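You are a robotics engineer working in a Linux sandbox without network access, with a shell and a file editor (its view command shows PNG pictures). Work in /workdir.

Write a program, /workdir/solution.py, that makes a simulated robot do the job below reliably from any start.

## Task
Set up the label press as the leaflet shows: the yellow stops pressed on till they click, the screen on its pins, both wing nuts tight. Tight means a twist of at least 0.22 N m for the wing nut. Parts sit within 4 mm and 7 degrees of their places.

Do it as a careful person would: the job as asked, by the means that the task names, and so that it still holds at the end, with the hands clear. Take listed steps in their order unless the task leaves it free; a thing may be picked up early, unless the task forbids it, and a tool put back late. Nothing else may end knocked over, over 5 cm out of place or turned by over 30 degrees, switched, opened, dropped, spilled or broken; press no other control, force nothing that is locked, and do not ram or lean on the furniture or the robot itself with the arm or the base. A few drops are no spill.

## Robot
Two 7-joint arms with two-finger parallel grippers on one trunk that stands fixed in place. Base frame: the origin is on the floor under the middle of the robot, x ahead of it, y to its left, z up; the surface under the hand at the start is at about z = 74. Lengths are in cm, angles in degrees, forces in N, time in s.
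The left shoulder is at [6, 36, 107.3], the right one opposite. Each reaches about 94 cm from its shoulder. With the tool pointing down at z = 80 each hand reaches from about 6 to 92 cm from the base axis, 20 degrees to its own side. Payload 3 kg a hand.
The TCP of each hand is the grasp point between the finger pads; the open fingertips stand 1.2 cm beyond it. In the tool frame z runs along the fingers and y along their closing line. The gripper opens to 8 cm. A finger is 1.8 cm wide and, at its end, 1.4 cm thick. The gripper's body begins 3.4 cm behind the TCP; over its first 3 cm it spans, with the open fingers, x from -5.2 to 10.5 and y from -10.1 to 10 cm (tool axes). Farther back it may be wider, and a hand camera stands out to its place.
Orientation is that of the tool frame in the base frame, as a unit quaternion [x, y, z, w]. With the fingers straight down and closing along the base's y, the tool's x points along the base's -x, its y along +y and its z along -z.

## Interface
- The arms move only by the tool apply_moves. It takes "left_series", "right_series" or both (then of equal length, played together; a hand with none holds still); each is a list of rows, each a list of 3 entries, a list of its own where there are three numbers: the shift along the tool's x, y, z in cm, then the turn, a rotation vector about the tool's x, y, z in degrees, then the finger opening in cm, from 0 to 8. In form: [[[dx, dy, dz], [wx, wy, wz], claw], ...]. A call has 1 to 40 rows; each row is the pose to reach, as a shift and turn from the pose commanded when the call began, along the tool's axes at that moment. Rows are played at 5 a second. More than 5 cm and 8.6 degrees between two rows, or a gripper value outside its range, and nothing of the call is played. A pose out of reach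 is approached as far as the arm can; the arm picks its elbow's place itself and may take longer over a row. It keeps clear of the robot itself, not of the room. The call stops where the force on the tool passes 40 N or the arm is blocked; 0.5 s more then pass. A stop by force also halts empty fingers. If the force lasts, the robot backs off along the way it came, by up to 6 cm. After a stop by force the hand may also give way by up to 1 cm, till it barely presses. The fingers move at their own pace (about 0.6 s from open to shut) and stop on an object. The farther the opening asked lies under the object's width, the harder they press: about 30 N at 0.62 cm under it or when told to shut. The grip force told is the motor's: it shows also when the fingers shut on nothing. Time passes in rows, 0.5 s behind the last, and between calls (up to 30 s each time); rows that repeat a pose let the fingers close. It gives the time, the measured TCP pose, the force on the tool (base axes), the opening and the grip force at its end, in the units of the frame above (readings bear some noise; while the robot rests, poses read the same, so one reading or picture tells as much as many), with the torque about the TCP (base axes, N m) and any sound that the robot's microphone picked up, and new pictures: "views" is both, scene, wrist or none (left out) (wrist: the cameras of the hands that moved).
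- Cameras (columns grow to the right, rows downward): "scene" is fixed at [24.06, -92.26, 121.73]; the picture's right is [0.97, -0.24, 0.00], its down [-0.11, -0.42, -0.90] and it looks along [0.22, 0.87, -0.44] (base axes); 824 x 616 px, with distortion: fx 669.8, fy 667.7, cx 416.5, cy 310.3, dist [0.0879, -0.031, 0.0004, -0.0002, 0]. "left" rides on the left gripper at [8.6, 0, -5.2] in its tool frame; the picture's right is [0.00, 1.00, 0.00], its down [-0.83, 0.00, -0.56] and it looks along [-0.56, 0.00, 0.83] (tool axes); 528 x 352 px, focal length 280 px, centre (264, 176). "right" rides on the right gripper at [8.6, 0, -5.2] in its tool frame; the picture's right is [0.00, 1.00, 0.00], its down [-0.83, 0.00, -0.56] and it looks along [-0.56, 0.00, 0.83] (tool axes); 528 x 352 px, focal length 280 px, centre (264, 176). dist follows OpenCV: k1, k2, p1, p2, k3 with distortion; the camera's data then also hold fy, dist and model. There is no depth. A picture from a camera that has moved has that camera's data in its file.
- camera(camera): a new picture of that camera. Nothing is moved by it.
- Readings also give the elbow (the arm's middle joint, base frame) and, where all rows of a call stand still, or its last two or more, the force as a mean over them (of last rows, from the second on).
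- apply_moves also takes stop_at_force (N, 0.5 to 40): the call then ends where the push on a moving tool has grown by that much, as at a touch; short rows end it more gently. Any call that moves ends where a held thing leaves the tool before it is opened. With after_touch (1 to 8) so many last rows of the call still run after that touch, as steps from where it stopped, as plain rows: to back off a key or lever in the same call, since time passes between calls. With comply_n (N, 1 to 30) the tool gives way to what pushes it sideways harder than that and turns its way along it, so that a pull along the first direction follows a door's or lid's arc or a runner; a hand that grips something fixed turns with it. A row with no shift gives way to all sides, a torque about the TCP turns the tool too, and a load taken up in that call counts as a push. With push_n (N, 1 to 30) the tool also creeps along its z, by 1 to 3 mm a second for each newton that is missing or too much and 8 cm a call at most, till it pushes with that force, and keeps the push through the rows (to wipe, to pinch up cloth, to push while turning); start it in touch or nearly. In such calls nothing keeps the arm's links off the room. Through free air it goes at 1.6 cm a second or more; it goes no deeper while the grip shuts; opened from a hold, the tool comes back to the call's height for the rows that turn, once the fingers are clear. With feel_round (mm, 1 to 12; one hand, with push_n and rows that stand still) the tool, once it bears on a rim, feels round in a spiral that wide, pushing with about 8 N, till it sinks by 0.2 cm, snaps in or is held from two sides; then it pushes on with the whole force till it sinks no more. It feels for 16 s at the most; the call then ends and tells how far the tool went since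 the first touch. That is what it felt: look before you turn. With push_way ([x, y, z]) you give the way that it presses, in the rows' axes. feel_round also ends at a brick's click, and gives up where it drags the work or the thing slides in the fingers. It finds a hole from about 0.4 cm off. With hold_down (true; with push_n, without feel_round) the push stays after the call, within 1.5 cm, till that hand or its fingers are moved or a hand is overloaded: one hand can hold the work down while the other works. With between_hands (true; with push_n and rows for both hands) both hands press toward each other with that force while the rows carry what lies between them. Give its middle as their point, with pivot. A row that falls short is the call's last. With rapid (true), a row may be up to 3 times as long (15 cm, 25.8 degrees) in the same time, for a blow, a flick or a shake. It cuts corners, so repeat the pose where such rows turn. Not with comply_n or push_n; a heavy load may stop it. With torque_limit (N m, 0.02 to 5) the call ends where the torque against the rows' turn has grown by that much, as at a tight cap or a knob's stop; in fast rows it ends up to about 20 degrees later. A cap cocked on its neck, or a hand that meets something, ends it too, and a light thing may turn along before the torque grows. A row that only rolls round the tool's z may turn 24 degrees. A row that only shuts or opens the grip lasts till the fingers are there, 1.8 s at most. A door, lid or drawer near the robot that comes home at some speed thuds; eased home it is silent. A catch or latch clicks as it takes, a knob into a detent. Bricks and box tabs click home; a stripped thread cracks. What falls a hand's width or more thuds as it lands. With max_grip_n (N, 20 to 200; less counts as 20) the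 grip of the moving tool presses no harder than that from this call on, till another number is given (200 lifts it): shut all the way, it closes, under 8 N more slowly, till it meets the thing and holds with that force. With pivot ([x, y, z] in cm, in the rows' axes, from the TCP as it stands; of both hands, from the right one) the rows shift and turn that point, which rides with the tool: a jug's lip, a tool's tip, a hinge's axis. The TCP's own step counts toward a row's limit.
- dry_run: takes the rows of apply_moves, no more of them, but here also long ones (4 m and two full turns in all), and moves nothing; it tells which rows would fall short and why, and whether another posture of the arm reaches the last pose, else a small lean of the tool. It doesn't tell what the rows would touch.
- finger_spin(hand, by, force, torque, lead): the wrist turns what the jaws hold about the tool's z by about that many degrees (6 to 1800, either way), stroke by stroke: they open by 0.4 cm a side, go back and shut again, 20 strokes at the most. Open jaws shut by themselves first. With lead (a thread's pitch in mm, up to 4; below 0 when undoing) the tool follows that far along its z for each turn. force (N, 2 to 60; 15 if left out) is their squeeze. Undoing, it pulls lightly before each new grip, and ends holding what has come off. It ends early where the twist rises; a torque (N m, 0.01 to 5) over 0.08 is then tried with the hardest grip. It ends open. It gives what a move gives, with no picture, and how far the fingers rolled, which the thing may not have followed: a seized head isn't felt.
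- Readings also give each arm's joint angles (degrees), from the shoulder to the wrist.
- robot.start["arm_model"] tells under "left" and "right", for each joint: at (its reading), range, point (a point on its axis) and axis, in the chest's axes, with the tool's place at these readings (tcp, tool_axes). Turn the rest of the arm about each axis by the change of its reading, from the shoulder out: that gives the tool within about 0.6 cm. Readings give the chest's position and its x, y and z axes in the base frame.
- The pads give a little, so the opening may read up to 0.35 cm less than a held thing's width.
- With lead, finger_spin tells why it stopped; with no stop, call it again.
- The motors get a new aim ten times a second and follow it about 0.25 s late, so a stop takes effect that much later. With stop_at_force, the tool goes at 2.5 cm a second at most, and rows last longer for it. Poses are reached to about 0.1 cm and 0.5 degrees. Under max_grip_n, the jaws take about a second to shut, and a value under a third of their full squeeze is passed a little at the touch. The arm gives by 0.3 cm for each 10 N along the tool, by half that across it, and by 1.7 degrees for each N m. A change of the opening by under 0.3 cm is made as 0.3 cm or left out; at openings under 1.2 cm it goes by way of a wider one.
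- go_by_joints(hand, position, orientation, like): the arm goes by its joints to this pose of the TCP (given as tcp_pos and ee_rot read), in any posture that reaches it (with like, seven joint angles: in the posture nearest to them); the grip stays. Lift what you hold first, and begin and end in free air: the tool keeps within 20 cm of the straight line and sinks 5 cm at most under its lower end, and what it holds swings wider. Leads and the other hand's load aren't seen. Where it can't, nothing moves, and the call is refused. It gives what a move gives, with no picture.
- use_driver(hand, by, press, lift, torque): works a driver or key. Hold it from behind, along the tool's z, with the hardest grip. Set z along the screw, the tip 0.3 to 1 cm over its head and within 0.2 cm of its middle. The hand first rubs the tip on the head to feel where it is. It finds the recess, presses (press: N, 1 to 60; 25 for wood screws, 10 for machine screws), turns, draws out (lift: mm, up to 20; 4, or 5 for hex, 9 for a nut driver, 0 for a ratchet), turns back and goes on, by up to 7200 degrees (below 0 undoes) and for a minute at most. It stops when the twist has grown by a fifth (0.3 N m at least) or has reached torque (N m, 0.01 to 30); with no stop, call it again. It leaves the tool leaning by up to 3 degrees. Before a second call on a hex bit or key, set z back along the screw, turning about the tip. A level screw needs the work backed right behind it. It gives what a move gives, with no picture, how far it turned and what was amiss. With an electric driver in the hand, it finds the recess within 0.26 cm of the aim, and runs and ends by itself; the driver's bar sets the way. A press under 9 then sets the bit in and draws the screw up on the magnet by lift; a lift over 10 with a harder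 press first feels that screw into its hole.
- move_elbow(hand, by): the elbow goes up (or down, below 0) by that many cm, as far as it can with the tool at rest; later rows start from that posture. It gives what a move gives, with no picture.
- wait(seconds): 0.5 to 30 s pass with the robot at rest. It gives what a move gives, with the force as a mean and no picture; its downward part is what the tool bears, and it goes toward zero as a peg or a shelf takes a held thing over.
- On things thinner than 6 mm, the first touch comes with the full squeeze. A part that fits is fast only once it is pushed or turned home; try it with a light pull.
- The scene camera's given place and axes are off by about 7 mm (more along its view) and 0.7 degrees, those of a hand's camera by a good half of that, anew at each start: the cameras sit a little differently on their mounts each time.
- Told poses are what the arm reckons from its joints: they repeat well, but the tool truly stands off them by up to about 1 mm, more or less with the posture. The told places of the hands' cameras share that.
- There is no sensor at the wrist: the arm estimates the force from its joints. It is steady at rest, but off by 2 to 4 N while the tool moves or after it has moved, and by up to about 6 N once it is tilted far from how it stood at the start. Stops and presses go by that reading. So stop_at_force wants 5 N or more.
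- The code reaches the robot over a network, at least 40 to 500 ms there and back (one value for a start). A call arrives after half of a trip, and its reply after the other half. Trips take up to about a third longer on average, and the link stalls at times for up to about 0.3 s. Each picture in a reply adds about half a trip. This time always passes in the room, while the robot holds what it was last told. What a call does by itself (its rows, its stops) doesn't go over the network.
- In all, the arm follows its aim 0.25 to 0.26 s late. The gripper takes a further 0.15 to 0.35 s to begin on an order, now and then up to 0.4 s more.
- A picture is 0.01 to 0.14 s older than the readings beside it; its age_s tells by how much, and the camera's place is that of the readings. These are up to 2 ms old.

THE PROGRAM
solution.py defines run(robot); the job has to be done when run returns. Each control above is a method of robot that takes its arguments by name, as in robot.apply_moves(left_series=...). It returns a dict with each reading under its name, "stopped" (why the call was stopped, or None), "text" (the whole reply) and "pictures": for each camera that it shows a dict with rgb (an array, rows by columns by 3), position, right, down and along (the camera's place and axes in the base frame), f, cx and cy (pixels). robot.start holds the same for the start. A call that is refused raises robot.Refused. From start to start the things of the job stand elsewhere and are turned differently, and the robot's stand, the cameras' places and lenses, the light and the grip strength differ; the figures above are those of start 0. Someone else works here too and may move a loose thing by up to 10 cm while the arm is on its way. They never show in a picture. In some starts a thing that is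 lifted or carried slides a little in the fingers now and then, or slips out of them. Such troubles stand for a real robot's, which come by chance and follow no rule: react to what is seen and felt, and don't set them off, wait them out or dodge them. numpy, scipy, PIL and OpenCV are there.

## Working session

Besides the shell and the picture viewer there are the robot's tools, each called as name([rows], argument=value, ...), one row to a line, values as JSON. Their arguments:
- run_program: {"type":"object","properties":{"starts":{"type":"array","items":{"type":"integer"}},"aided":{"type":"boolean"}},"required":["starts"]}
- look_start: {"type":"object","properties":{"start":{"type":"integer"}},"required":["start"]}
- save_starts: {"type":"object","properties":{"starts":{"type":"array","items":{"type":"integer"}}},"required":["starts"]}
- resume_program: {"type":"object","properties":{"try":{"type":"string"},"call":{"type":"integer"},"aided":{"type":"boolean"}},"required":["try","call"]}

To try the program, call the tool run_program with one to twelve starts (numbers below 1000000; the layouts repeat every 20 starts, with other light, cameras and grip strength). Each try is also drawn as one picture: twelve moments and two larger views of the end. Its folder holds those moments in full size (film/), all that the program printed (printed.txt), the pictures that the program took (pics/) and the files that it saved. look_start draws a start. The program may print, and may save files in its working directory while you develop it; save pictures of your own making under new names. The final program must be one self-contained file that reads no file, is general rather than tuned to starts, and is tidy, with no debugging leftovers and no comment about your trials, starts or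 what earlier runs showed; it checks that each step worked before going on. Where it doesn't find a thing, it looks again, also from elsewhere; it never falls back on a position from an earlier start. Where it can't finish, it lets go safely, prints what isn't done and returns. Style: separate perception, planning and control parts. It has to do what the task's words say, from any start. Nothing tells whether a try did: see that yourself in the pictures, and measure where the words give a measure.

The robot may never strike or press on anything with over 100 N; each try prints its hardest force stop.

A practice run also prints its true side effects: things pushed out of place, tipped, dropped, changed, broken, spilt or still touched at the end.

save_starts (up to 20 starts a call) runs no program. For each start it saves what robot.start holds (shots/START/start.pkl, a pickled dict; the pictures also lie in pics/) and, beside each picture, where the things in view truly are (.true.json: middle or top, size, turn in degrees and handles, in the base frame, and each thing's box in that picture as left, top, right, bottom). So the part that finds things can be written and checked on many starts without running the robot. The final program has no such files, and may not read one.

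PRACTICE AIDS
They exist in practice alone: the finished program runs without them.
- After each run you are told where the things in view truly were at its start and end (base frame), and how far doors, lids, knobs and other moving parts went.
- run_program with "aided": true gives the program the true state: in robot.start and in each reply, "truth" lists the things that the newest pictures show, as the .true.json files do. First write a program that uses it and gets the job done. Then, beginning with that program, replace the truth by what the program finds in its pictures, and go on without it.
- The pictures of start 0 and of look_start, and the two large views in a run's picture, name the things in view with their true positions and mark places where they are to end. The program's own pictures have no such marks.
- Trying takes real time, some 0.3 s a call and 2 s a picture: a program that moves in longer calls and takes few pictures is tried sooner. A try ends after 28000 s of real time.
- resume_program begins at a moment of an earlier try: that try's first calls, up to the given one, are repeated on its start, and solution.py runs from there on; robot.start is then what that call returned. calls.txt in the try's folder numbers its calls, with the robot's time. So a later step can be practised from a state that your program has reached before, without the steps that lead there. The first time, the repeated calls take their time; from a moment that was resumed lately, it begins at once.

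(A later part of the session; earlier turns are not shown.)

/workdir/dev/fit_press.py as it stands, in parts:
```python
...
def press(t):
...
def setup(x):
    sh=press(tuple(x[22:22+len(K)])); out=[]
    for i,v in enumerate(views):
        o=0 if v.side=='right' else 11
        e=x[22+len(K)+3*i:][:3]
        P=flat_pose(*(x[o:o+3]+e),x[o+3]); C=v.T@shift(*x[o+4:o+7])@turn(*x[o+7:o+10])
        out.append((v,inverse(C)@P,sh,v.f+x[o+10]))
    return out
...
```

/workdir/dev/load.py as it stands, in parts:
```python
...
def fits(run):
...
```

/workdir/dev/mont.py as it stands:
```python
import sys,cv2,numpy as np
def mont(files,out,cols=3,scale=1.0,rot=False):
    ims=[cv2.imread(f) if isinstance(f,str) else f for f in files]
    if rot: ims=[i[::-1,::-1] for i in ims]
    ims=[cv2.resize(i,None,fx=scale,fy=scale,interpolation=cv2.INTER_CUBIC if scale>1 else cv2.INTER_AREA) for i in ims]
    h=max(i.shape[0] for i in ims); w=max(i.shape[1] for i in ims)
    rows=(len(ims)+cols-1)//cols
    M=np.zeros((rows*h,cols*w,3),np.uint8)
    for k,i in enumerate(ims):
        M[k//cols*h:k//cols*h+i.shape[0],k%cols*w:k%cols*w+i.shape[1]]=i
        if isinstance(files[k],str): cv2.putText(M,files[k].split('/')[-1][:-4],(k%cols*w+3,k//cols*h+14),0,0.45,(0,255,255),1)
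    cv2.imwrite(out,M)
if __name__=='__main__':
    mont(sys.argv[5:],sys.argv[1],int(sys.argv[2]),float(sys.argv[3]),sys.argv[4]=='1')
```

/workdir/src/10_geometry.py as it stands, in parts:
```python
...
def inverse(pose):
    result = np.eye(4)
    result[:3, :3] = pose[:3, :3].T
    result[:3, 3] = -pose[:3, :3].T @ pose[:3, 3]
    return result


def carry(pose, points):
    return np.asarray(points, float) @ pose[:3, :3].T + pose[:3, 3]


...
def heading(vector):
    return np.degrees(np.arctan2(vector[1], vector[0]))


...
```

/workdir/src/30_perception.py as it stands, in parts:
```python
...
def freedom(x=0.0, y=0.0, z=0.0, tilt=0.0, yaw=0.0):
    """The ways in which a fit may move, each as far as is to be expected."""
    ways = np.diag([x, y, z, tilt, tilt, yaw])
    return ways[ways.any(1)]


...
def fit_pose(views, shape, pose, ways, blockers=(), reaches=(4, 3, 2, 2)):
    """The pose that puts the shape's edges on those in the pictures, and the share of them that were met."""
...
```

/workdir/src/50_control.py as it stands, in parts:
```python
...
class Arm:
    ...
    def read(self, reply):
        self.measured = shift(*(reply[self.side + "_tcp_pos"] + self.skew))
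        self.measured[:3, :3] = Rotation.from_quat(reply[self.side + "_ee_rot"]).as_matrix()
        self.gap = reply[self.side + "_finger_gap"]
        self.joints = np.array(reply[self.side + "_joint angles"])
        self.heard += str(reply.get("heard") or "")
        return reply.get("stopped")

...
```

```bash
cd /workdir && cat src/54_fitter.py src/58_run.py dev/harness.py dev/x_run.py
```

```text
@dataclass
class Load:
    """A thing in a hand: how it was taken, its pose in the tool frame and a picture of it then."""
    thing: Thing
    hold: Hold
    pose: np.ndarray
    view: View


class Fitter:
    """Takes the parts one by one and fits them."""

    ROUNDS = 30
    HOVER = 6.0
    TOUCH = 8.0

    def __init__(self, place):
        self.place, self.scene = place, place.scene
        self.failed, self.load, self.slides = [], None, 0

    def install(self, seat):
        """Fits one part, with new tries after each setback."""
        trouble, self.slides = None, 0
        for _ in range(self.ROUNDS):
            try:
                if trouble:
                    self.recover(trouble)
                    trouble = None
                if self.scene.occupant(seat):
                    return self.finish(self.scene.occupant(seat))
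                self.advance(seat)
            except Setback as setback:
                trouble = setback
        raise trouble or Setback(f"the {seat.kind.name} could not be brought to its place")

    def advance(self, seat):
        """Makes the next transfer on the way to filling a seat."""
        if not self.scene.loose(seat.kind):
            self.place.find_again(seat.kind)
        transfer = next_transfer(self.scene, self.place.by_readiness(), self.scene.loose(seat.kind),
                                 self.scene.press @ seat.pose, self.failed)
        if transfer is None:
            self.scene.survey(self.place.overlook())
            raise Setback(f"no {seat.kind.name} was found where it can be taken")
        if transfer.thing.kind is STOPS and transfer.thing.certainty < 1 and not transfer.take.grip.rough:
            if self.place.inspect(transfer.thing):
                return
        with self.trying(transfer.take):
            self.take(transfer.thing, transfer.take)
        with self.trying(transfer.give):
            if transfer.final:
                self.mount(transfer.give, seat)
            else:
                self.set_down(transfer.give)

    def finish(self, part):
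        """A stop has clicked by now. A nut is yet to be tightened, and any other part to be seen in its place."""
        if part.kind is NUTS:
            Wrench(self.place.working, part.pose).tighten()
        elif part.kind is not STOPS and not self.place.confirm(part):
            raise Lost(part)

    @contextmanager
    def trying(self, hold):
        """A hold that ends in a setback is remembered, so that others are tried first."""
        self.failed.append(hold)
        yield
        self.failed.pop()

    def recover(self, trouble):
        """Frees the hand, and finds what went astray."""
        lost = trouble if isinstance(trouble, Lost) else None
        if self.load:
            try:
                self.put_away()
            except Lost as slipped:
                lost = slipped
        if lost:
            self.scene.forget(lost.thing)
            self.place.find_again(lost.thing.kind, lost.around)

    def put_away(self):
        """Sets what is in the hand on a free spot."""
        load, arm = self.load, self.load.hold.arm
        self.check_grip()
        planner = Planner(self.scene, [arm], load.thing, self.failed)
        hold = planner.put_down(arm, load.hold.grip, arm.pose @ inverse(load.hold.grip.pose)) or load.hold
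        load.thing.certainty = 0.0
        with self.trying(hold):
            self.set_down(hold, 2.5)

    # ---- Taking and carrying ----

    def take(self, thing, hold):
        """Looks at the thing on the way down to it, grips it, and notes how it sits in the hand."""
        arm, kind, others = hold.arm, thing.kind, self.scene.bodies(thing)
        planned = hold.tool @ inverse(hold.grip.pose)
        thing.pose, arm.opening = planned, hold.opening
        self.place.go(arm, shift(z=self.HOVER) @ hold.tool)
        views = [arm.look()]
        self.place.recheck(thing, views)

        def aim():
            return (thing.pose if hold.grip.rough else thing.level) @ hold.grip.pose

        if np.abs(aim() - hold.tool)[:3, :3].max() > 0.4:
            raise Setback(f"the {kind.name} lies turned another way")
        if arm.lower(shift(z=2.4) @ aim(), self.TOUCH, slow=0) > 0.4:
            raise Lost(thing)
        views.append(arm.look())
        spin = kind.spin(thing.pose)
        thing.pose, quality = fit_pose(views, kind.shape, thing.pose, freedom(0.3, 0.3, 0.15, yaw=spin), others)
        if quality < Scene.SURE:
            raise Lost(thing)
        feel = 0.45 * (kind is WASHERS or len(kind.rolls(thing.pose)) > 1)
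        if arm.lower(shift(z=-feel) @ aim(), self.TOUCH, slow=0.6 + feel) > feel + 0.3:
            arm.release(hold.opening)
            raise Lost(thing)
        if feel:
            arm.play([at_height(arm.pose, arm.measured[2, 3] + 0.04)])
        arm.set_opening(0)
        if not (arm.gap > 0.5 if hold.grip.rough else -0.6 < arm.gap - hold.grip.width < 0.3):
            arm.release(hold.opening)
            raise Lost(thing)
        view = arm.look()
        miss = carry(inverse(view.tool), aim()[:3, 3])
        pose = view.tool @ shift(miss[0], 0, miss[2]) @ inverse(aim()) @ thing.pose
        if spin and not hold.grip.rough:
            pose = fit_pose([view], kind.shape, pose, freedom(0.2, 0.2, yaw=spin / 2), others, (6, 4, 3, 2))[0]
        self.load = Load(thing, replace(hold, tool=view.tool), inverse(view.tool) @ pose, view)

    def check_grip(self):
        """Makes sure that the fingers still hold something."""
        load, arm = self.load, self.load.hold.arm
        if arm.gap < 0.25:
            self.load = None
            raise Lost(load.thing, np.r_[arm.pose[:2, 3], TABLE + 1])

    def carry_to(self, tool):
        load, arm = self.load, self.load.hold.arm
        try:
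            self.place.go(arm, tool, load)
        except Setback:
            arm.read(arm.robot.wait(seconds=1.0))
            self.check_grip()
            raise

    def look_at_load(self):
        """A picture with the load in it. One that has slid is to be taken anew, unless that has not helped."""
        self.check_grip()
        load, shape = self.load, self.load.thing.kind.shape
        view = load.hold.arm.look()
        if has_slid(load.view, view, shape, load.pose):
            self.slides += 1
            if self.slides % 3:
                raise Setback(f"the {load.thing.kind.name} has slid in the fingers")
        view.load = [(shape, view.tool @ load.pose)]
        return view

    def set_down(self, hold, leeway=1.3):
        """Puts the load down. As it may have sunk or swung in the fingers, it may meet its support sooner than expected."""
        load, arm, kind = self.load, hold.arm, self.load.thing.kind
        support = kind.shape.bottom(hold.tool @ inverse(hold.grip.pose))
        tool = shift(z=support - kind.shape.bottom(hold.tool @ load.pose)) @ hold.tool
        self.carry_to(shift(z=self.HOVER) @ tool)
        short = arm.lower(shift(z=-0.15) @ tool, self.TOUCH, slow=0.9)
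        self.check_grip()
        if short > leeway + 0.15 * kind.shape.radius:
            self.scene.rule_out(tool[:3, 3])
            raise Setback(f"the spot for the {kind.name} is taken")
        load.thing.pose, self.load = come_to_rest(kind, arm.measured @ load.pose, support), None
        arm.release(hold.opening)

    # ---- Fitting ----

    def mount(self, hold, seat):
        """Looks at the press on the way down to the seat, and brings the load home."""
        load, arm, thing = self.load, hold.arm, self.load.thing
        target = inverse(self.scene.press) @ hold.tool @ inverse(hold.grip.pose)
        if seat.kind is NUTS:
            target = target @ turn(z=arm.kinematics.winding(hold.tool) + Wrench.REACH)
        tool = self.scene.press @ target @ inverse(load.pose)
        self.carry_to(shift(z=seat.guided + 5.0) @ tool)
        views = [self.look_at_load()]
        if arm.lower(shift(z=seat.guided + 1.2) @ tool, self.TOUCH, slow=0) > 0.4:
            raise Setback(f"the way to the {thing.kind.name}'s place is blocked")
        views.append(self.look_at_load())
        press = fit_pose(views, PRESS, self.scene.press, freedom(0.3, 0.3, 0.2, yaw=0.3), self.scene.bodies(thing)[1:])[0]
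        if not any(self.insert(press @ target, seat, feeling) for feeling in (seat.kind is not NUTS, True)):
            raise Setback(f"the {thing.kind.name} does not go into its place")
        thing.pose, thing.seat, self.load = self.scene.press @ target, seat, None
        if seat.kind is not NUTS:
            arm.release(hold.opening)

    def insert(self, home, seat, feeling):
        """One try at bringing the load to this pose. True if it went."""
        arm, back = self.load.hold.arm, inverse(self.load.pose)
        above = shift(z=seat.guided + 0.4) @ home @ back
        clear = at_height(arm.pose, above[2, 3])
        arm.play(path_between(arm.pose, clear, step=0.45) + path_between(clear, above))
        self.check_grip()
        arm.pose, arm.heard = arm.measured.copy(), ""
        if seat.kind is SQUEEGEES:
            home = self.dip_corner(home, seat.guided)
        else:
            home = self.enter(home @ back, seat.guided, feeling) @ home
        self.check_grip()
        if seat.kind is NUTS:
            return Wrench(arm, home).engage()
        tool = home @ back
        for force in (self.TOUCH, 18):
            if 0.25 < (arm.measured - tool)[2, 3] < seat.guided - 0.35:
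                arm.lower(tool, force, seat.guided)
        self.check_grip()
        short = (arm.measured - tool)[2, 3]
        return short < 0.75 and self.press_home(arm) if seat.kind is STOPS else short < 0.5

    def enter(self, tool, depth, feeling=True):
        """Lowers the load onto its pin or into its slot. On a rim it feels for the way in. Gives how far aside that lay."""
        arm = self.load.hold.arm
        if arm.lower(tool, self.TOUCH, depth) < depth - 0.35 or not feeling:
            return np.eye(4)
        arm.feel_round()
        return shift(*(arm.measured - tool)[:2, 3])

    def dip_corner(self, home, depth):
        """Starts a blade in its slot: one corner first, along to the slot's end, then the other. Gives its home as it was felt."""
        arm, back = self.load.hold.arm, inverse(self.load.pose)

        def tool(end, along, tilt, height=-0.7):
            corner = shift(x=end * SQUEEGEE.corners[:, 0].max())
            return home @ shift(end * along, 0, depth + height) @ corner @ turn(y=end * tilt) @ inverse(corner) @ back

        end = min((1, -1), key=lambda end: tool(end, 0, 7)[2, 2])
        arm.move(tool(end, -0.5, 7, 0.4))
        home = home @ shift(y=self.enter(tool(end, -0.5, 7), 0.8)[:3, 3] @ home[:3, 1])
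        if (arm.measured - tool(end, -0.5, 7))[2, 3] < 0.45:
            arm.play(path_between(arm.pose, tool(end, 0.25, 7), step=0.15) + [tool(end, 0.25, tilt) for tilt in spread(6, 0, 0.75)]
                     + [tool(end, 0.05, 0, -1.0)], stop_at_force=25)
        return home

    @staticmethod
    def press_home(arm):
        """Pushes a stop till it clicks."""
        for force in (28, 35):
            if "snap" not in arm.heard:
                arm.lower(shift(z=-1.3) @ arm.pose, force, slow=1.3, tries=1)
        return "snap" in arm.heard


class Wrench:
    """Turns a wing nut down its stud."""

    REACH = 100.0
    TORQUE = 0.5

    def __init__(self, arm, nut):
        self.arm, self.axis = arm, nut[:3, 3]

    def engage(self):
        """Starts the held nut on its thread. True if a light pull then shows it to be fast."""
        arm = self.arm
        arm.play([shift(z=-0.12) @ arm.measured])
        jammed = arm.spin(self.axis, 2 * self.REACH, 8, torque_limit=self.TORQUE)
        arm.relax()
        start = arm.pose
        fast = arm.probe(path_between(start, shift(z=0.6) @ start, step=0.1), 8)
        if fast and not jammed:
            arm.play([start])
            return True
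        arm.spin(self.axis, -self.REACH - arm.kinematics.winding(arm.pose), 8)
        return False

    def stroke(self, angle, step):
        """True if the nut's twist stopped the stroke."""
        return "torque" in (self.arm.spin(self.arm.pose[:3, 3], angle, step, torque_limit=self.TORQUE) or "")

    def tighten(self):
        """The open fingers push the wings round, half a turn at a time, till the twist stops them twice in a row."""
        arm, play = self.arm, 67.0
        arm.set_opening(5.4)
        arm.move(tool_pose(self.axis + (0, 0, FINGERTIP + 0.6), tool_yaw(arm.pose)))
        for _ in range(18):
            wound = arm.kinematics.winding(arm.pose)
            back = play + 180 * (wound - play > 40)
            arm.spin(arm.pose[:3, 3], -back, 22)
            arm.set_opening(2.2)
            if self.stroke(self.REACH - wound + back, 12) and self.stroke(45, 3):
                return arm.release(3.2)
            arm.set_opening(5.4)
            play = 20.0
        arm.release(5.4)
        raise Setback("the wing nut does not get tight")


def run(robot):
    place, fitter, left = Workplace(robot), None, list(SEATS)
    try:
        place.get_to_know()
        fitter = Fitter(place)
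        while left:
            fitter.install(left[0])
            left.pop(0)
        print("The press is set up.")
    except Setback as setback:
        print(f"Stopped, as {setback}. Not done: {', '.join(seat.kind.name for seat in left)}.")
    for _ in range(3):
        with suppress(Setback):
            if fitter and fitter.load:
                fitter.put_away()
            place.park()
import pickle as _pk, io as _io, os as _os, time as _time
np.set_printoptions(precision=2,suppress=True,linewidth=170)
_NAMED={k:v for k,v in list(globals().items()) if isinstance(v,(Kind,Shape)) or isinstance(v,type) and v.__module__==Arm.__module__}
_NAMED.update({f'seat{i}':s for i,s in enumerate(SEATS)})
_IDS={id(v):k for k,v in _NAMED.items()}
class _Rob:
    def __init__(s,r): s._r=r; s.start=r.start; s.Refused=r.Refused; s.n=0; s.truth={}; s.last=r.start
    def __getattr__(s,k):
        f=getattr(s._r,k)
        def g(**kw):
            s.n+=1; d=f(**kw); s.last=d if 'left_tcp_pos' in d else s.last; t=d.get('truth')
            if t: s.truth=t if isinstance(t,list) else t.get('things',[])
            if k=='move_elbow': log('elbow',np.array(d[kw['hand']+'_joint angles']).round())
            if d.get('stopped') and 'as much as was asked' not in d['stopped'] or d.get('heard'): log('  !',k,str(d.get('stopped'))[:130],d.get('heard',''))
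            return d
        return g
_LOG=open('dev.txt','w')
def log(*a): print(f'[{ROB.n}]',*a,file=_LOG,flush=True)
def _flat(o,memo):
    if id(o) in _IDS: return ('N',_IDS[id(o)])
    if isinstance(o,_Rob): return ('R',)
    if isinstance(o,(list,tuple)): return ('L' if isinstance(o,list) else 'T',[_flat(x,memo) for x in o])
    if isinstance(o,dict): return ('D',[(_flat(k,memo),_flat(v,memo)) for k,v in o.items() if k not in('pictures','contrast','masks','rays','weight','finger_cover') ])
    if id(type(o)) in _IDS:
        if id(o) in memo: return ('M',id(o))
        memo[id(o)]=o; return ('O',id(o),_IDS[id(type(o))],_flat(o.__dict__,memo))
    return ('V',o)
def _build(f,memo):
    k=f[0]
    if k=='N': return _NAMED[f[1]]
    if k=='R': return ROB
    if k=='L': return [_build(x,memo) for x in f[1]]
    if k=='T': return tuple(_build(x,memo) for x in f[1])
    if k=='D': return {_build(a,memo):_build(b,memo) for a,b in f[1]}
    if k=='M': return memo[f[1]]
    if k=='O': o=memo[f[1]]=object.__new__(_NAMED[f[2]]); o.__dict__.update(_build(f[3],memo)); return o
    return f[1]
def checkpoint(place,step):
    _pk.dump((step,ROB.n,_flat(place,{})),open(f'state_{ROB.n}.pkl','wb')); log('== checkpoint step',step)
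def restore(path):
    step,ROB.n,f=_pk.load(open(path,'rb')); p=_build(f,{})
    for a in p.arms: a.kinematics.low[4:6],a.kinematics.high[4]=(-100,-4),100
    return p,step
def truth_of(th):
    c=[t for t in ROB.truth if th.kind.name.split()[-1] in t['name'] and 'centre' in t]
    return min(c,key=lambda t:np.linalg.norm(th.middle-t['centre'])) if c else None
def trace(cls,name,after):
    f=getattr(cls,name) if cls else globals()[name]
    def g(*a,**k):
        try: r=f(*a,**k)
        except Setback as e: log(name,'SETBACK',e); raise
        t=after(r,*a,**k)
        if t is not None: log(name,*t)
        return r
    setattr(cls,name,g) if cls else globals().__setitem__(name,g)
def _tool(T): y,l=split_turn(T); return f'{T[:3,3].round(1)} yaw {y:.0f} pitch {l[1]:.0f}'
trace(None,'next_transfer',lambda r,*a,**k:('NONE',) if r is None else (r.thing.kind.name,'ROUGH'*r.take.grip.rough,r.take.arm.side,_tool(r.take.tool),f'c{r.take.cost:.0f} ->',_tool(r.give.tool),f'c{r.give.cost:.0f}','FINAL'*r.final))
def _F(s): return np.array(ROB.last[s.side+'_ft_force'])
trace(Arm,'lower',lambda r,s,g,f,*a,**k:None if k.get('slow')==0 and abs(r)<.15 else (f,f'short {r:.2f}','miss',s.measured[:2,3]-g[:2,3],'F',_F(s)))
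trace(Arm,'set_opening',lambda r,s,o,**k:None if o>0 else (round(float(o),2),'gap',s.gap,'grip',ROB.last.get(s.side+'_gripper_force')))
trace(Workplace,'recheck',lambda r,s,th,v:(th.kind.name,f'q {th.quality:.2f} cert {th.certainty:.1f}',th.middle,(truth_of(th) or {}).get('centre')))
trace(Fitter,'take',lambda r,s,th,h:('in hand off nominal',carry(s.load.pose,th.kind.shape.middle)-carry(inverse(h.grip.pose),th.kind.shape.middle)))
for _n in('mount','set_down','finish','put_away'): trace(Fitter,_n,lambda *a,**k:None)
trace(Fitter,'insert',lambda r,*a,**k:None if r else ('MISSED',))
trace(Workplace,'look_near',lambda r,s,k,a:(k.name,a,r,[t.middle for t in s.scene.loose(k)]))
trace(Workplace,'overlook',lambda r,s:())
trace(None,'has_slid',lambda r,*a:('SLID',) if r else None)
trace(Fitter,'enter',lambda r,*a:None if np.allclose(r,np.eye(4)) else ('FELT',r[:2,3]))
trace(Workplace,'confirm',lambda r,s,p:(r,'VETO'*(not r),[(round(x[4][1],2),(x[4][0]-x[3])[:2,3]) for x in _FITS]))
trace(Workplace,'adjust',lambda r,s,a:(a.side,pose_error(a.camera.correction)))
trace(Wrench,'engage',lambda r,s:(r,'MISSED'*(not r)))
trace(Wrench,'stroke',lambda r,s,*a:(r,s.arm.joints.round()) if r else None)
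trace(Wrench,'tighten',lambda r,s:())
trace(Arm,'cramped',lambda r,s:('UNWIND',s.side,_tool(s.pose),s.joints.round(),s.kinematics.postures([s.measured])[0][0].round()) if r else None)
def start(robot):
    global ROB
    ROB=_Rob(robot); return ROB
def _travel(f):
    def g(s,poses):
        try: return f(s,poses)
        except Setback:
            log(ROB.last['text'][:300].replace('\n',' ')); log(s.side,'FELL SHORT at',_tool(s.measured),'goal',_tool(poses[-1]),len(poses),'joints',s.joints.round(),s.kinematics.postures([s.measured])[0][0].round()); raise
    return g
Arm.travel=_travel(Arm.travel)
_FITS=[]
def _keep(r,views,shape,pose,ways,blockers=(),*a,**k):
    if _KEEP[0]: _FITS.append((ROB.n,_IDS[id(shape)],[(v.picture,v.opening,v.camera.correction,v.camera.bias,[(_IDS[id(s)],p) for s,p in v.load]) for v in views],pose,r,[(_IDS[id(s)],p) for s,p in blockers]))
_KEEP=[0]
trace(None,'fit_pose',_keep)
def keep_fits(cls,name):
    f=getattr(cls,name)
    def g(*a,**k):
        _KEEP[0]+=1
        try: return f(*a,**k)
        finally:
            _KEEP[0]-=1
            if not _KEEP[0]:
                with open('fits.pkl','ab') as o:
                    for x in _FITS: _pk.dump(x,o)
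                _FITS.clear()
    setattr(cls,name,g)
keep_fits(Workplace,'confirm'); keep_fits(Fitter,'take'); keep_fits(Fitter,'mount')
_run=run
_install=Fitter.install
def _inst(s,seat):
    checkpoint(s.place,[x is seat for x in SEATS].index(True))
    try: _install(s,seat)
    except Setback as e: log('FAILED',e); raise
Fitter.install=_inst
def run(robot):
    robot=start(robot)
    if _os.path.exists('/workdir/dev/resume.txt'):
        place,first=restore(open('/workdir/dev/resume.txt').read().strip())
        f=Fitter(place)
        for seat in SEATS[first:]: f.install(seat)
        place.park(); print('done')
    else: _run(robot)
    log('END',f'cpu {_time.process_time():.0f}')
```

```bash
cd /workdir && ls runs | tr '\n' ' '; cat dev/ev.sh dev/show.sh dev/load.py dev/st.py dev/offplan.py; for f in $(ls -d runs/*/ ); do for g in $(find $f -name dev.txt); do n=$(grep -c "" $g); echo "$g $n last: $(tail -1 $g | cut -c1-40)"; grep -E "left the tool|SLID" $g | cut -c1-110 | head -8; done; done | tail -120
```

```text
002_start1 003_start0 004_start0 005_start0 006_start0 007_start0 008_start0 008_start9 009_start1 009_start10 009_start11 009_start2 009_start3 009_start4 009_start5 009_start6 009_start7 009_start8 010_start0 010_start12 010_start13 010_start14 010_start15 010_start16 010_start17 010_start18 010_start19 011_start0 012_start12 013_start6 014_start6 015_start6 016_start6 017_start1 017_start6 018_start1 019_start1 020_start1 021_start1 022_start1 023_start1 023_start2 023_start6 023_start9 024_start22 024_start24 024_start26 025_start0 026_start26 027_start22 028_start23 028_start24 028_start25 028_start27 #!/bin/bash
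# notable events of a run
for f in runs/$1*/dev.txt; do echo "## $f"; grep -E "UNWIND|FELT|SETBACK|MISSED|SLID|VETO|FELL|FAILED|look_near|overlook|NONE|ROUGH| ! " $f | grep -v "None snap\|torque grew\|advance SETBACK" | cut -c1-${2:-170} | head -${3:-30}; done
show () 
{ 
    awk -v a=$2 -v b=$3 '{n=substr($1,2)+0} n>=a && n<=b' runs/$1/dev.txt | cut -c1-${4:-170}
}
import sys,pickle,glob,json,time
sys.path.insert(0,'/workdir/dev')
from mont import mont
for _f in sorted(glob.glob('/workdir/src/*.py')): exec(compile(open(_f).read(),_f,'exec'))
np.set_printoptions(precision=3,suppress=True,linewidth=170)
def pic(path):
    d=json.load(open(path+'.json')); d['rgb']=cv2.imread(path+'.png')[:,:,::-1].copy(); return d
def draw(v,items,scale=2,crop=None,colour=(0,255,0)):
    im=cv2.resize(v.rgb[:,:,::-1],None,fx=scale,fy=scale,interpolation=cv2.INTER_CUBIC); pts=[]
    for shape,T in items:
        eye=carry(inverse(T),v.pose[:3,3]); S=shape.outline(eye); S=S[~shape.hides(S[:,:3],eye)]
        p,z=v.project(carry(T,S[:,:3])); p=p[(z>1)&(np.abs(p)<2000).all(1)]; pts.append(p)
        for q in p: cv2.circle(im,tuple(((q+.5)*scale*16-8).astype(int)),16,colour,-1,cv2.LINE_AA,4)
    if crop and len(pts[0]):
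        c=((pts[0].min(0)+pts[0].max(0))/2*scale); im=cv2.getRectSubPix(im,(crop,crop),(float(c[0]),float(c[1])))
    return im[::-1,::-1].copy()
def cam0(side):
    c=Camera(); k={'right':(-0.079,0.456,0.051,-0.395,0.003,0.277),'left':(0.078,-0.157,-0.267,0.098,-0.014,0.132)}[side]
    c.correction=shift(*k[:3])@turn(*k[3:]); return c
def ortho(v,T,xs,ys,ppc,grid=1.0):
    """plane z=0 of T; x right, y up"""
    gx,gy=np.meshgrid(np.arange(xs[0],xs[1],1/ppc),np.arange(ys[1],ys[0],-1/ppc))
    p=v.project(carry(T,np.dstack([gx,gy,0*gx])))[0].astype(np.float32)
    im=cv2.remap(np.ascontiguousarray(v.rgb[:,:,::-1]),p[...,0],p[...,1],cv2.INTER_CUBIC); o=im.copy()
    for x in np.arange(np.ceil(xs[0]),xs[1],grid): c=int(round((x-xs[0])*ppc)); cv2.line(o,(c,0),(c,9999),(255,0,255) if x==0 else (255,255,255),1)
    for y in np.arange(np.ceil(ys[0]),ys[1],grid): c=int(round((ys[1]-y)*ppc)); cv2.line(o,(0,c),(9999,c),(255,0,255) if y==0 else (255,255,255),1)
    return cv2.addWeighted(im,.7,o,.3,0)
def survey(s,run=None):
    f=sorted(glob.glob(f'/workdir/runs/{run or "*"}_start{s}/log.pkl'))[-1]
    log,truth=pickle.load(open(f,'rb')); cams={'left':Camera(),'right':Camera()}; views=[]
    for side,tag,gap,p,_,_ in log:
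        v=View(p,cams[side],gap); v.side,v.tag=side,tag; views.append(v)
    for k,c in cams.items(): c.table_colour=table_colour([v for v in views if v.side==k and v.tag=='survey'])
    return views,cams,truth
def classes(v):
    col={'table':(120,60,0),'red':(0,0,255),'wood':(30,90,150),'yellow':(0,255,255),'green':(0,200,0),'pale':(255,255,255),'dark':(255,0,255)}
    return np.clip(sum(m.astype(np.float32)[...,None]*col[k] for k,m in v.masks.items() if k in col),0,255).astype(np.uint8)
def ready(s):
    views,cams,truth=survey(s); P,c=pickle.load(open('/workdir/dev/calib.pkl','rb'))[s]
    for k in cams: cams[k].correction,cams[k].bias,_=c[k]
    for v in views:
        for k in('finger_cover',): v.__dict__.pop(k,None)
    return views,cams,truth,P
SH={'yellow lay stop':'stop','white platen':'platen','rubber screen rest':'rest','printing screen':'screen','clamp bar':'bar','thick washer':'washer','wing nut':'nut','counterweight':'weight','ink pot':'pot','squeegee':'squeegee'}
def true_pose(t):
    k=SH[t['name']]; x,y,z=t['centre']; a=t['yaw']; f=t['foot_top_z'][0]
    if k=='stop': return flat_pose(x,y,z,a)@turn(x=90)@shift(z=-1.09)
    if k=='nut': return flat_pose(x,y,74.75,a)@turn(x=90)@shift(z=-1.03)
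    return flat_pose(x,y,f,a+90)
def fits(run):
    out=[]; f=open(glob.glob(f'/workdir/runs/{run}*/fits.pkl')[0],'rb')
    while True:
        try: n,sh,vs,p0,(p,q),bl=pickle.load(f)
        except EOFError: return out
        views=[]
        for pic_,op,c,b,ld in vs:
            cam=Camera(); cam.correction,cam.bias=c,b; v=View(pic_,cam,op); v.load=[(globals()[s],T) for s,T in ld]; views.append(v)
        out.append(dict(n=n,name=sh,shape=globals()[sh],views=views,start=p0,pose=p,q=q,blockers=[(globals()[s],T) for s,T in bl]))
def pics_near(run,xy,r=3):
    out=[]
    for f in sorted(glob.glob(f'/workdir/runs/{run}/pics/*.json')):
        if 'scene' in f or 'true' in f: continue
        d=json.load(open(f)); T=shift(*d['position']); T[:3,:3]=np.c_[d['right'],d['down'],d['along']]; T=T@inverse(MOUNT)
        if np.linalg.norm(T[:2,3]-xy)<r: out.append(f[:-5]+'.png')
    return out
exec(open('/workdir/dev/load.py').read())
exec(open('/workdir/dev/harness.py').read().replace("open('dev.txt','w')","open('/dev/null','w')"))
class _R: pass
ROB=_R()
def topview(place,out='/tmp/a.png',marks=()):
    sc=place.scene; r=Relief(sc); im=cv2.applyColorMap(np.uint8(np.clip((r.levels[0]-TABLE)*18,0,255)),cv2.COLORMAP_TURBO)
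    for p in sc.bare: cv2.circle(im,tuple(map(int,r.cells(p)[::-1])),1,(255,255,255),-1)
    cv2.polylines(im,[np.int32(r.cells(sc.edge)[:,::-1])],True,(0,255,0))
    for p in marks: cv2.circle(im,tuple(map(int,r.cells(np.array(p))[::-1])),6,(255,0,255),2)
    cv2.imwrite(out,im[::-1,::-1]); return im[::-1,::-1].copy()
exec(open('/workdir/dev/load.py').read())
K={k.name:k for k in Scene.ORDER}
class R: pass
def setup(s):
    P,th,cl,edge,bare=pickle.load(open(f'/tmp/scene{s}.pkl','rb')); sc=Scene(P); sc.edge,sc.bare=edge,bare
    sc.things=[Thing(K[n],T) for n,T in th]; sc.clutter=[(Shape([Prism(c,0,13)]),shift(z=TABLE)) for c in cl]
    r=R(); r.start=pickle.load(open(f'/workdir/shots/{s}/start.pkl','rb'))
    truth=survey(s)[2]
    for t in sc.loose(STOPS):
        tr=min([q for q in truth if 'stop' in q['name']],key=lambda q:np.linalg.norm(t.middle-q['centre']))
        if abs(wrap(heading(t.pose[:,2])-tr['yaw']+90))>90: t.pose=t.pose@STOPS.reverse
    return sc,[Arm(r,'left'),Arm(r,'right')]
if __name__=='__main__':
  for s in map(int,sys.argv[1:]):
    sc,arms=setup(s); o=[]; t0=time.time()
    for seat in SEATS:
        th=sc.loose(seat.kind)[0]; x=seat.kind.name.split()[-1][:3]+':'
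        for n in range(6):
            tr=next_transfer(sc,arms,sc.loose(seat.kind),sc.press@seat.pose,[])
            if tr: th=tr.thing; x+='~'*tr.take.grip.rough+(th.kind is not seat.kind)*f'({th.kind.name})'
            if tr is None: x+='NONE'+str(carry(inverse(sc.press),th.middle)[:2].round()); break
            p=split_turn(tr.take.tool)[1][1]
            x+=tr.take.arm.side[0].upper()+(f'/' if p>5 else '\\' if p<-5 else '')+(f'{tr.take.cost:.0f}' if tr.take.cost>7 else '')+(f'>{tr.give.cost:.0f}' if tr.give.cost>7 else '')
            T=tr.give.tool@inverse(tr.give.grip.pose)
            if tr.final: break
            T=come_to_rest(th.kind,T,TABLE)
            th.pose=T; sc.things.remove(th); sc.things.insert(0,th)
        th.pose,th.seat=sc.press@seat.pose,seat; o.append(x)
    print(s,*o,f'{time.time()-t0:.0f}s',flush=True)
runs/013_start6/dev.txt 9 last: [70] FAILED the left arm did not get thr
runs/014_start6/dev.txt 10 last: [70] FAILED the left arm did not get thr
runs/015_start6/dev.txt 135 last: [234] FAILED the right arm did not get t
runs/016_start6/dev.txt 109 last: [274] == checkpoint step 8
runs/017_start1/dev.txt 161 last: [319] FAILED nut
runs/017_start6/dev.txt 80 last: [188] FAILED the fingers met something b
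runs/018_start1/dev.txt 8 last: [326] open z 0.323 xy [ 0.06 -0.06] yaw 
runs/019_start1/dev.txt 39 last: [359] end z 1.609 xy [-2.27  2.72] yaw -
runs/020_start1/dev.txt 31 last: [349] end z 3.35 xy [0.09 0.03] yaw 1.4 
runs/021_start1/dev.txt 58 last: [386] end z 2.8 xy [0.01 0.07] yaw 68.9 
runs/022_start1/dev.txt 48 last: left_
runs/023_start1/dev.txt 350 last: [616] elbow [ -3. -25. -29. 148. -15.  5
runs/023_start2/dev.txt 473 last: [726] FAILED the wing nut could not be b
runs/023_start6/dev.txt 269 last: [483] lower 7 short 0.50 miss [-0.05  0.
runs/023_start9/dev.txt 591 last: [875] left FELL SHORT at [ 56.2 -25.3 10
[562]   ! apply_moves stopped in row 15 (left hand): the held thing left the tool; the commanded pose is now t
runs/024_start22/dev.txt 359 last: [896] END cpu 164
[268] slide_between SLID [0.  0.  0.2] 1.6
[270] slide_between SLID [0.  0.  0.2] 1.6
[592] slide_between SLID [-0.01  0.    0.52] -23.0
[599] slide_between SLID [-0.01 -0.    0.51] -22.6
[809]   ! apply_moves stopped in row 1 (right hand): the held thing left the tool; the commanded pose is now t
runs/024_start24/dev.txt 306 last: [470] END cpu 190
[66]   ! apply_moves stopped in row 40 (right hand): the held thing left the tool; the commanded pose is now t
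[132] slide_between SLID [-0.07 -0.    0.57] -14.4
[137] slide_between SLID [-0.08  0.    0.6 ] -14.9
runs/024_start26/dev.txt 266 last: [542] overlook
[278]   ! apply_moves stopped in row 7 (left hand): the held thing left the tool; the commanded pose is now th
[292] slide_between SLID [ 0.01 -0.    0.69] 0.5
[294] slide_between SLID [-0.   -0.   -0.44] -16.0
[526]   ! apply_moves stopped in row 3 (right hand): the held thing left the tool; the commanded pose is now t
runs/025_start0/dev.txt 2 last: [9] right FELL SHORT at [ 41.1 -32.   95
runs/026_start26/dev.txt 18 last: [93]   ! apply_moves stopped in row 3 (r
runs/027_start22/dev.txt 78 last: [591] END cpu 15
runs/028_start23/dev.txt 315 last: [2051] END cpu 441
[438]   ! apply_moves stopped in row 21 (left hand): the held thing left the tool; the commanded pose is now t
runs/028_start24/dev.txt 279 last: [723] END cpu 126
[285] has_slid SLID
[300] has_slid SLID
[593]   ! apply_moves stopped in row 1 (right hand): the held thing left the tool; the commanded pose is now t
[605] has_slid SLID
runs/028_start25/dev.txt 265 last: [678] END cpu 99
[128]   ! apply_moves stopped in row 17 (right hand): the held thing left the tool; the commanded pose is now 
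[238] has_slid SLID
runs/028_start27/dev.txt 228 last: [617] END cpu 88
```

```bash
cd /workdir && cat > /tmp/l0.py <<'E'
import sys
sys.argv=['x']
exec(open('/workdir/dev/offplan.py').read().split("if __name__")[0])
sc,arms=setup(0)
print(sc.press[:3,3],heading(sc.press[:,0]))
for t in sc.things: 
    T=inverse(sc.press)@t.pose
    print(t.kind.name,carry(inverse(sc.press),t.middle).round(1),T[:3,2].round(2))
E
python3 /tmp/l0.py; ls start0/pics runs/025_start0/pics runs/010_start0/pics | head -60
```

```text
[41.978 -2.866 74.   ] -0.01956937640912386
leaflet [34.2 -2.4 13.2] [0. 0. 1.]
screen [ 7.6 27.   1. ] [0. 0. 1.]
clamp bar [ 18.7 -23.2   1.5] [0. 0. 1.]
tray [ 18.7 -28.7   0.6] [0. 0. 1.]
washer [ 17.  -34.4   1.3] [0. 0. 1.]
washer [ 16.9 -39.8   1.3] [0. 0. 1.]
slotted block [  0.6 -38.5   1.5] [0. 0. 1.]
platen [11.3 47.7  1. ] [0. 0. 1.]
ink pot [17.9 15.1  2.8] [0. 0. 1.]
squeegee [  1.8 -27.5   3. ] [0. 0. 1.]
counterweight [-14.6  25.6   0.6] [0. 0. 1.]
counterweight [-6.5 26.3  0.6] [0. 0. 1.]
rubber rest [-13.8 -16.6   1.2] [0. 0. 1.]
rubber rest [-11.2 -21.5   1.2] [0. 0. 1.]
yellow stop [-12.3 -10.3   0.7] [-0.84  0.55 -0.  ]
yellow stop [-12.1  -3.6   0.7] [ 0.91 -0.42  0.  ]
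yellow stop [16.6 -1.4  0.7] [-0.95 -0.31 -0.  ]
wing nut [-10.1 -42.4   0.8] [-0.91 -0.42  0.  ]
wing nut [-12.9   7.    0.8] [-0.89 -0.45  0.  ]
runs/010_start0/pics:
000_left.json
000_left.png
000_right.json
000_right.png
000_scene.json
000_scene.png
008_left.json
008_left.png
010_left.json
010_left.png
013_left.json
013_left.png
015_left.json
015_left.png
018_left.json
018_left.png
020_left.json
020_left.png
025_right.json
025_right.png
028_right.json
028_right.png
030_right.json
030_right.png
033_right.json
033_right.png
035_right.json
035_right.png
038_right.json
038_right.png
045_left.json
045_left.png
047_left.json
047_left.png
050_left.json
050_left.png
052_left.json
052_left.png
055_left.json
055_left.png
057_left.json
057_left.png
064_right.json
064_right.png
067_right.json
067_right.png
069_right.json
069_right.png
072_right.json
072_right.png
074_right.json
074_right.png
077_right.json
077_right.png

runs/025_start0/pics:
000_left.json
000_left.png
000_right.json
```

View /workdir/start0/pics/000_scene.png

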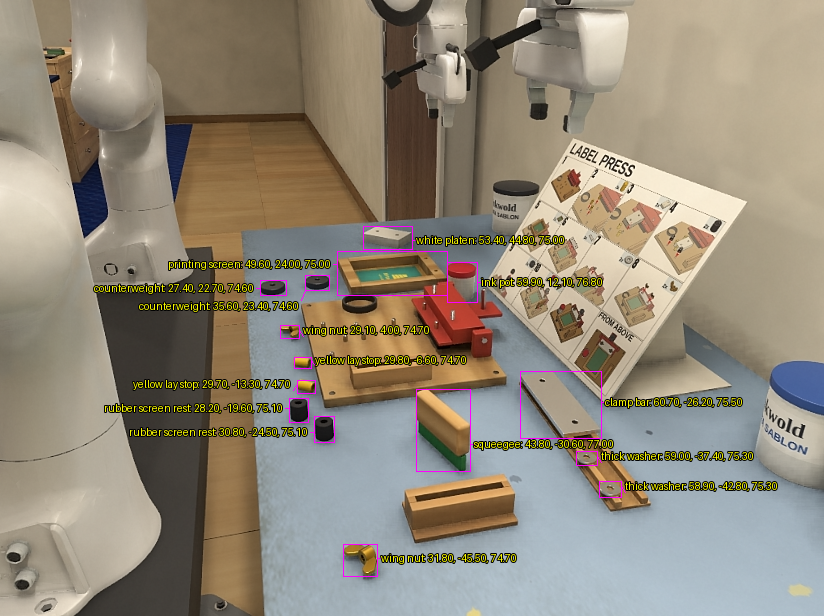

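```bash
cd /workdir && cat > /tmp/q.py <<'E'
exec(open('/workdir/dev/load.py').read())
import collections
S=collections.defaultdict(list)
for r in('028_start23','028_start24','028_start25','028_start27'):
    for f in fits(r):
        if f['name']=='PRESS': continue
        n=len(f['views']); v=f['views'][-1]
        if n==2:
            q=fit_pose([v],f['shape'],f['pose'],freedom(.05,.05),f['blockers'],(2,))[1]
            S[f['name'],'second'].append(round(q,2))
        elif n==1 and v.opening<{'STOP':1.5,'NUT':1.6,'PLATEN':5.9,'SCREEN':2.1,'BAR':4.85,'REST':2.2,'SQUEEGEE':1.9}.get(f['name'],0) : S[f['name'],'held'].append(round(f['q'],2))
for k in sorted(S): print(k,sorted(S[k])[:9],'n',len(S[k]))
E
python3 /tmp/q.py; . dev/show.sh; show 028_start23 430 520 200 | head -20; ls runs/028_start23 | head -30; python3 - <<'E'
import json,glob
f=sorted(glob.glob('/workdir/shots/0/pics/*.true.json'))[0]
d=json.load(open(f)); print(json.dumps(d)[:900])
E
```

```text
('BAR', 'held') [0.55, 0.55, 0.6, 0.62, 0.64, 0.67, 0.74, 0.78, 0.78] n 20
('BAR', 'second') [0.74, 0.8, 0.86, 0.86] n 4
('NUT', 'held') [0.31, 0.49, 0.58] n 3
('NUT', 'second') [0.0, 0.0, 0.0, 0.56, 0.6, 0.62, 0.62, 0.63, 0.64] n 25
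('PLATEN', 'held') [0.06, 0.12, 0.13, 0.15, 0.19, 0.19, 0.21, 0.23, 0.24] n 46
('PLATEN', 'second') [0.0, 0.89, 0.93, 0.96, 0.98, 0.99, 1.0] n 7
('POT', 'second') [0.47, 0.56, 0.65, 0.65, 0.67, 0.71] n 6
('REST', 'held') [0.01, 0.02, 0.06, 0.06, 0.06, 0.06, 0.08, 0.11, 0.11] n 52
('REST', 'second') [0.55, 0.56, 0.61, 0.61, 0.62, 0.63, 0.63, 0.64, 0.89] n 9
('SCREEN', 'held') [0.01, 0.03, 0.1, 0.1, 0.14, 0.14, 0.15, 0.15, 0.15] n 66
('SCREEN', 'second') [0.68, 0.68, 0.71, 0.74, 0.77, 0.8] n 6
('SQUEEGEE', 'held') [0.6, 0.63, 0.65, 0.66, 0.66, 0.66, 0.66, 0.66, 0.68] n 15
('SQUEEGEE', 'second') [0.39, 0.54, 0.73, 0.78] n 4
('STOP', 'held') [0.0, 0.41, 0.63, 0.64, 0.69, 0.69, 0.69, 0.69, 0.69] n 69
('STOP', 'second') [0.61, 0.65, 0.66, 0.73, 0.74, 0.74, 0.74, 0.74, 0.75] n 35
('WASHER', 'second') [0.62, 0.76, 0.76, 0.77, 0.77, 0.87, 0.9, 0.93] n 8
('WEIGHT', 'second') [0.0, 0.51, 0.56, 0.57, 0.59, 0.6, 0.65] n 7
[430] recheck wing nut q 0.69 cert 0.0 [ 29.25 -21.49  74.75] None
[434] lower 8.0 short 0.42 miss [-0.04  0.02] F [-0.9 -0.4  2.1]
[436] set_opening 0.0 gap 3.79 grip 22.6
[437] take in hand off nominal [-0.05  0.02  0.03]
[438]   ! apply_moves stopped in row 21 (left hand): the held thing left the tool; the commanded pose is now the measured one 
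[438] t: 992.8 left_tcp_pos: [38.27, 0.98, 83.12] left_ee_rot: [0.832, 0.555, -0.002, 0.003] left_ft_force: [-1.2, -0.5, 1.1] left_ft_torque: [0.01, -0.01, -0.17] left_finger_gap: 0.0 left_gripper_for
[438] left FELL SHORT at [38.2  0.9 83.1] yaw -113 pitch -0 goal [51.9 38.6 82.6] yaw 90 pitch 58 63 joints [ 27.  16.  19. 142. -12.  24. -57.] [ 47.  15.   0. 142.   1.  23. -66.]
[439] set_down SETBACK the wing nut is not where it was
[445] look_near wing nut [38.19  0.92 75.  ] True [array([36.67, -2.16, 78.45])]
[445] next_transfer NONE
[468] cramped UNWIND right [ 40.   -8.  102.6] yaw 20 pitch 22 [-10.  -4.  46. 126.   9.  78.  12.] [ 37.  -3.   0. 127.   6.  77.  14.]
[472] overlook
[497] overlook
[503] look_near wing nut [41.92  2.01 76.  ] True [array([36.54, -2.1 , 78.45])]
[503] next_transfer NONE
calls.txt
dev.txt
film
film.png
fits.pkl
pics
printed.txt
solution.py
state_123.pkl
state_158.pkl
state_188.pkl
state_205.pkl
state_222.pkl
state_240.pkl
state_257.pkl
state_275.pkl
state_294.pkl
state_406.pkl
state_54.pkl
state_88.pkl
{"time_s": 0.0, "things": [{"name": "white platen", "centre": [53.4, 44.8, 75.0], "size": [5.8, 9.0, 2.0], "yaw": 48.0, "tilt": 0, "foot_top_z": [74.0, 76.0], "box": [334, 0, 434, 59]}, {"name": "rubber screen rest", "centre": [28.2, -19.6, 75.1], "size": [2.2, 2.1, 2.3], "yaw": 96.0, "tilt": 0, "foot_top_z": [74.0, 76.3]}, {"name": "rubber screen rest", "centre": [30.8, -24.5, 75.1], "size": [2.2, 2.1, 2.3], "yaw": -11.0, "tilt": 0, "foot_top_z": [74.0, 76.3]}, {"name": "printing screen", "centre": [49.6, 24.0, 75.0], "size": [15.0, 18.0, 2.0], "yaw": -89.0, "tilt": 0, "foot_top_z": [74.0, 76.0], "box": [103, 0, 259, 60]}, {"name": "clamp bar", "centre": [60.7, -26.2, 75.5], "size": [14.0, 4.8, 0.6], "yaw": -91.0, "tilt": 0, "foot_top_z":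 [75.2, 75.8]}, {"name": "thick washer", "centre": [59.0, -37.4, 75.3], "size": [2.2, 2.1, 0.2], "yaw": -91.0, "tilt": 0, "foot_top_z": [75.2, 75.4]}, 
```

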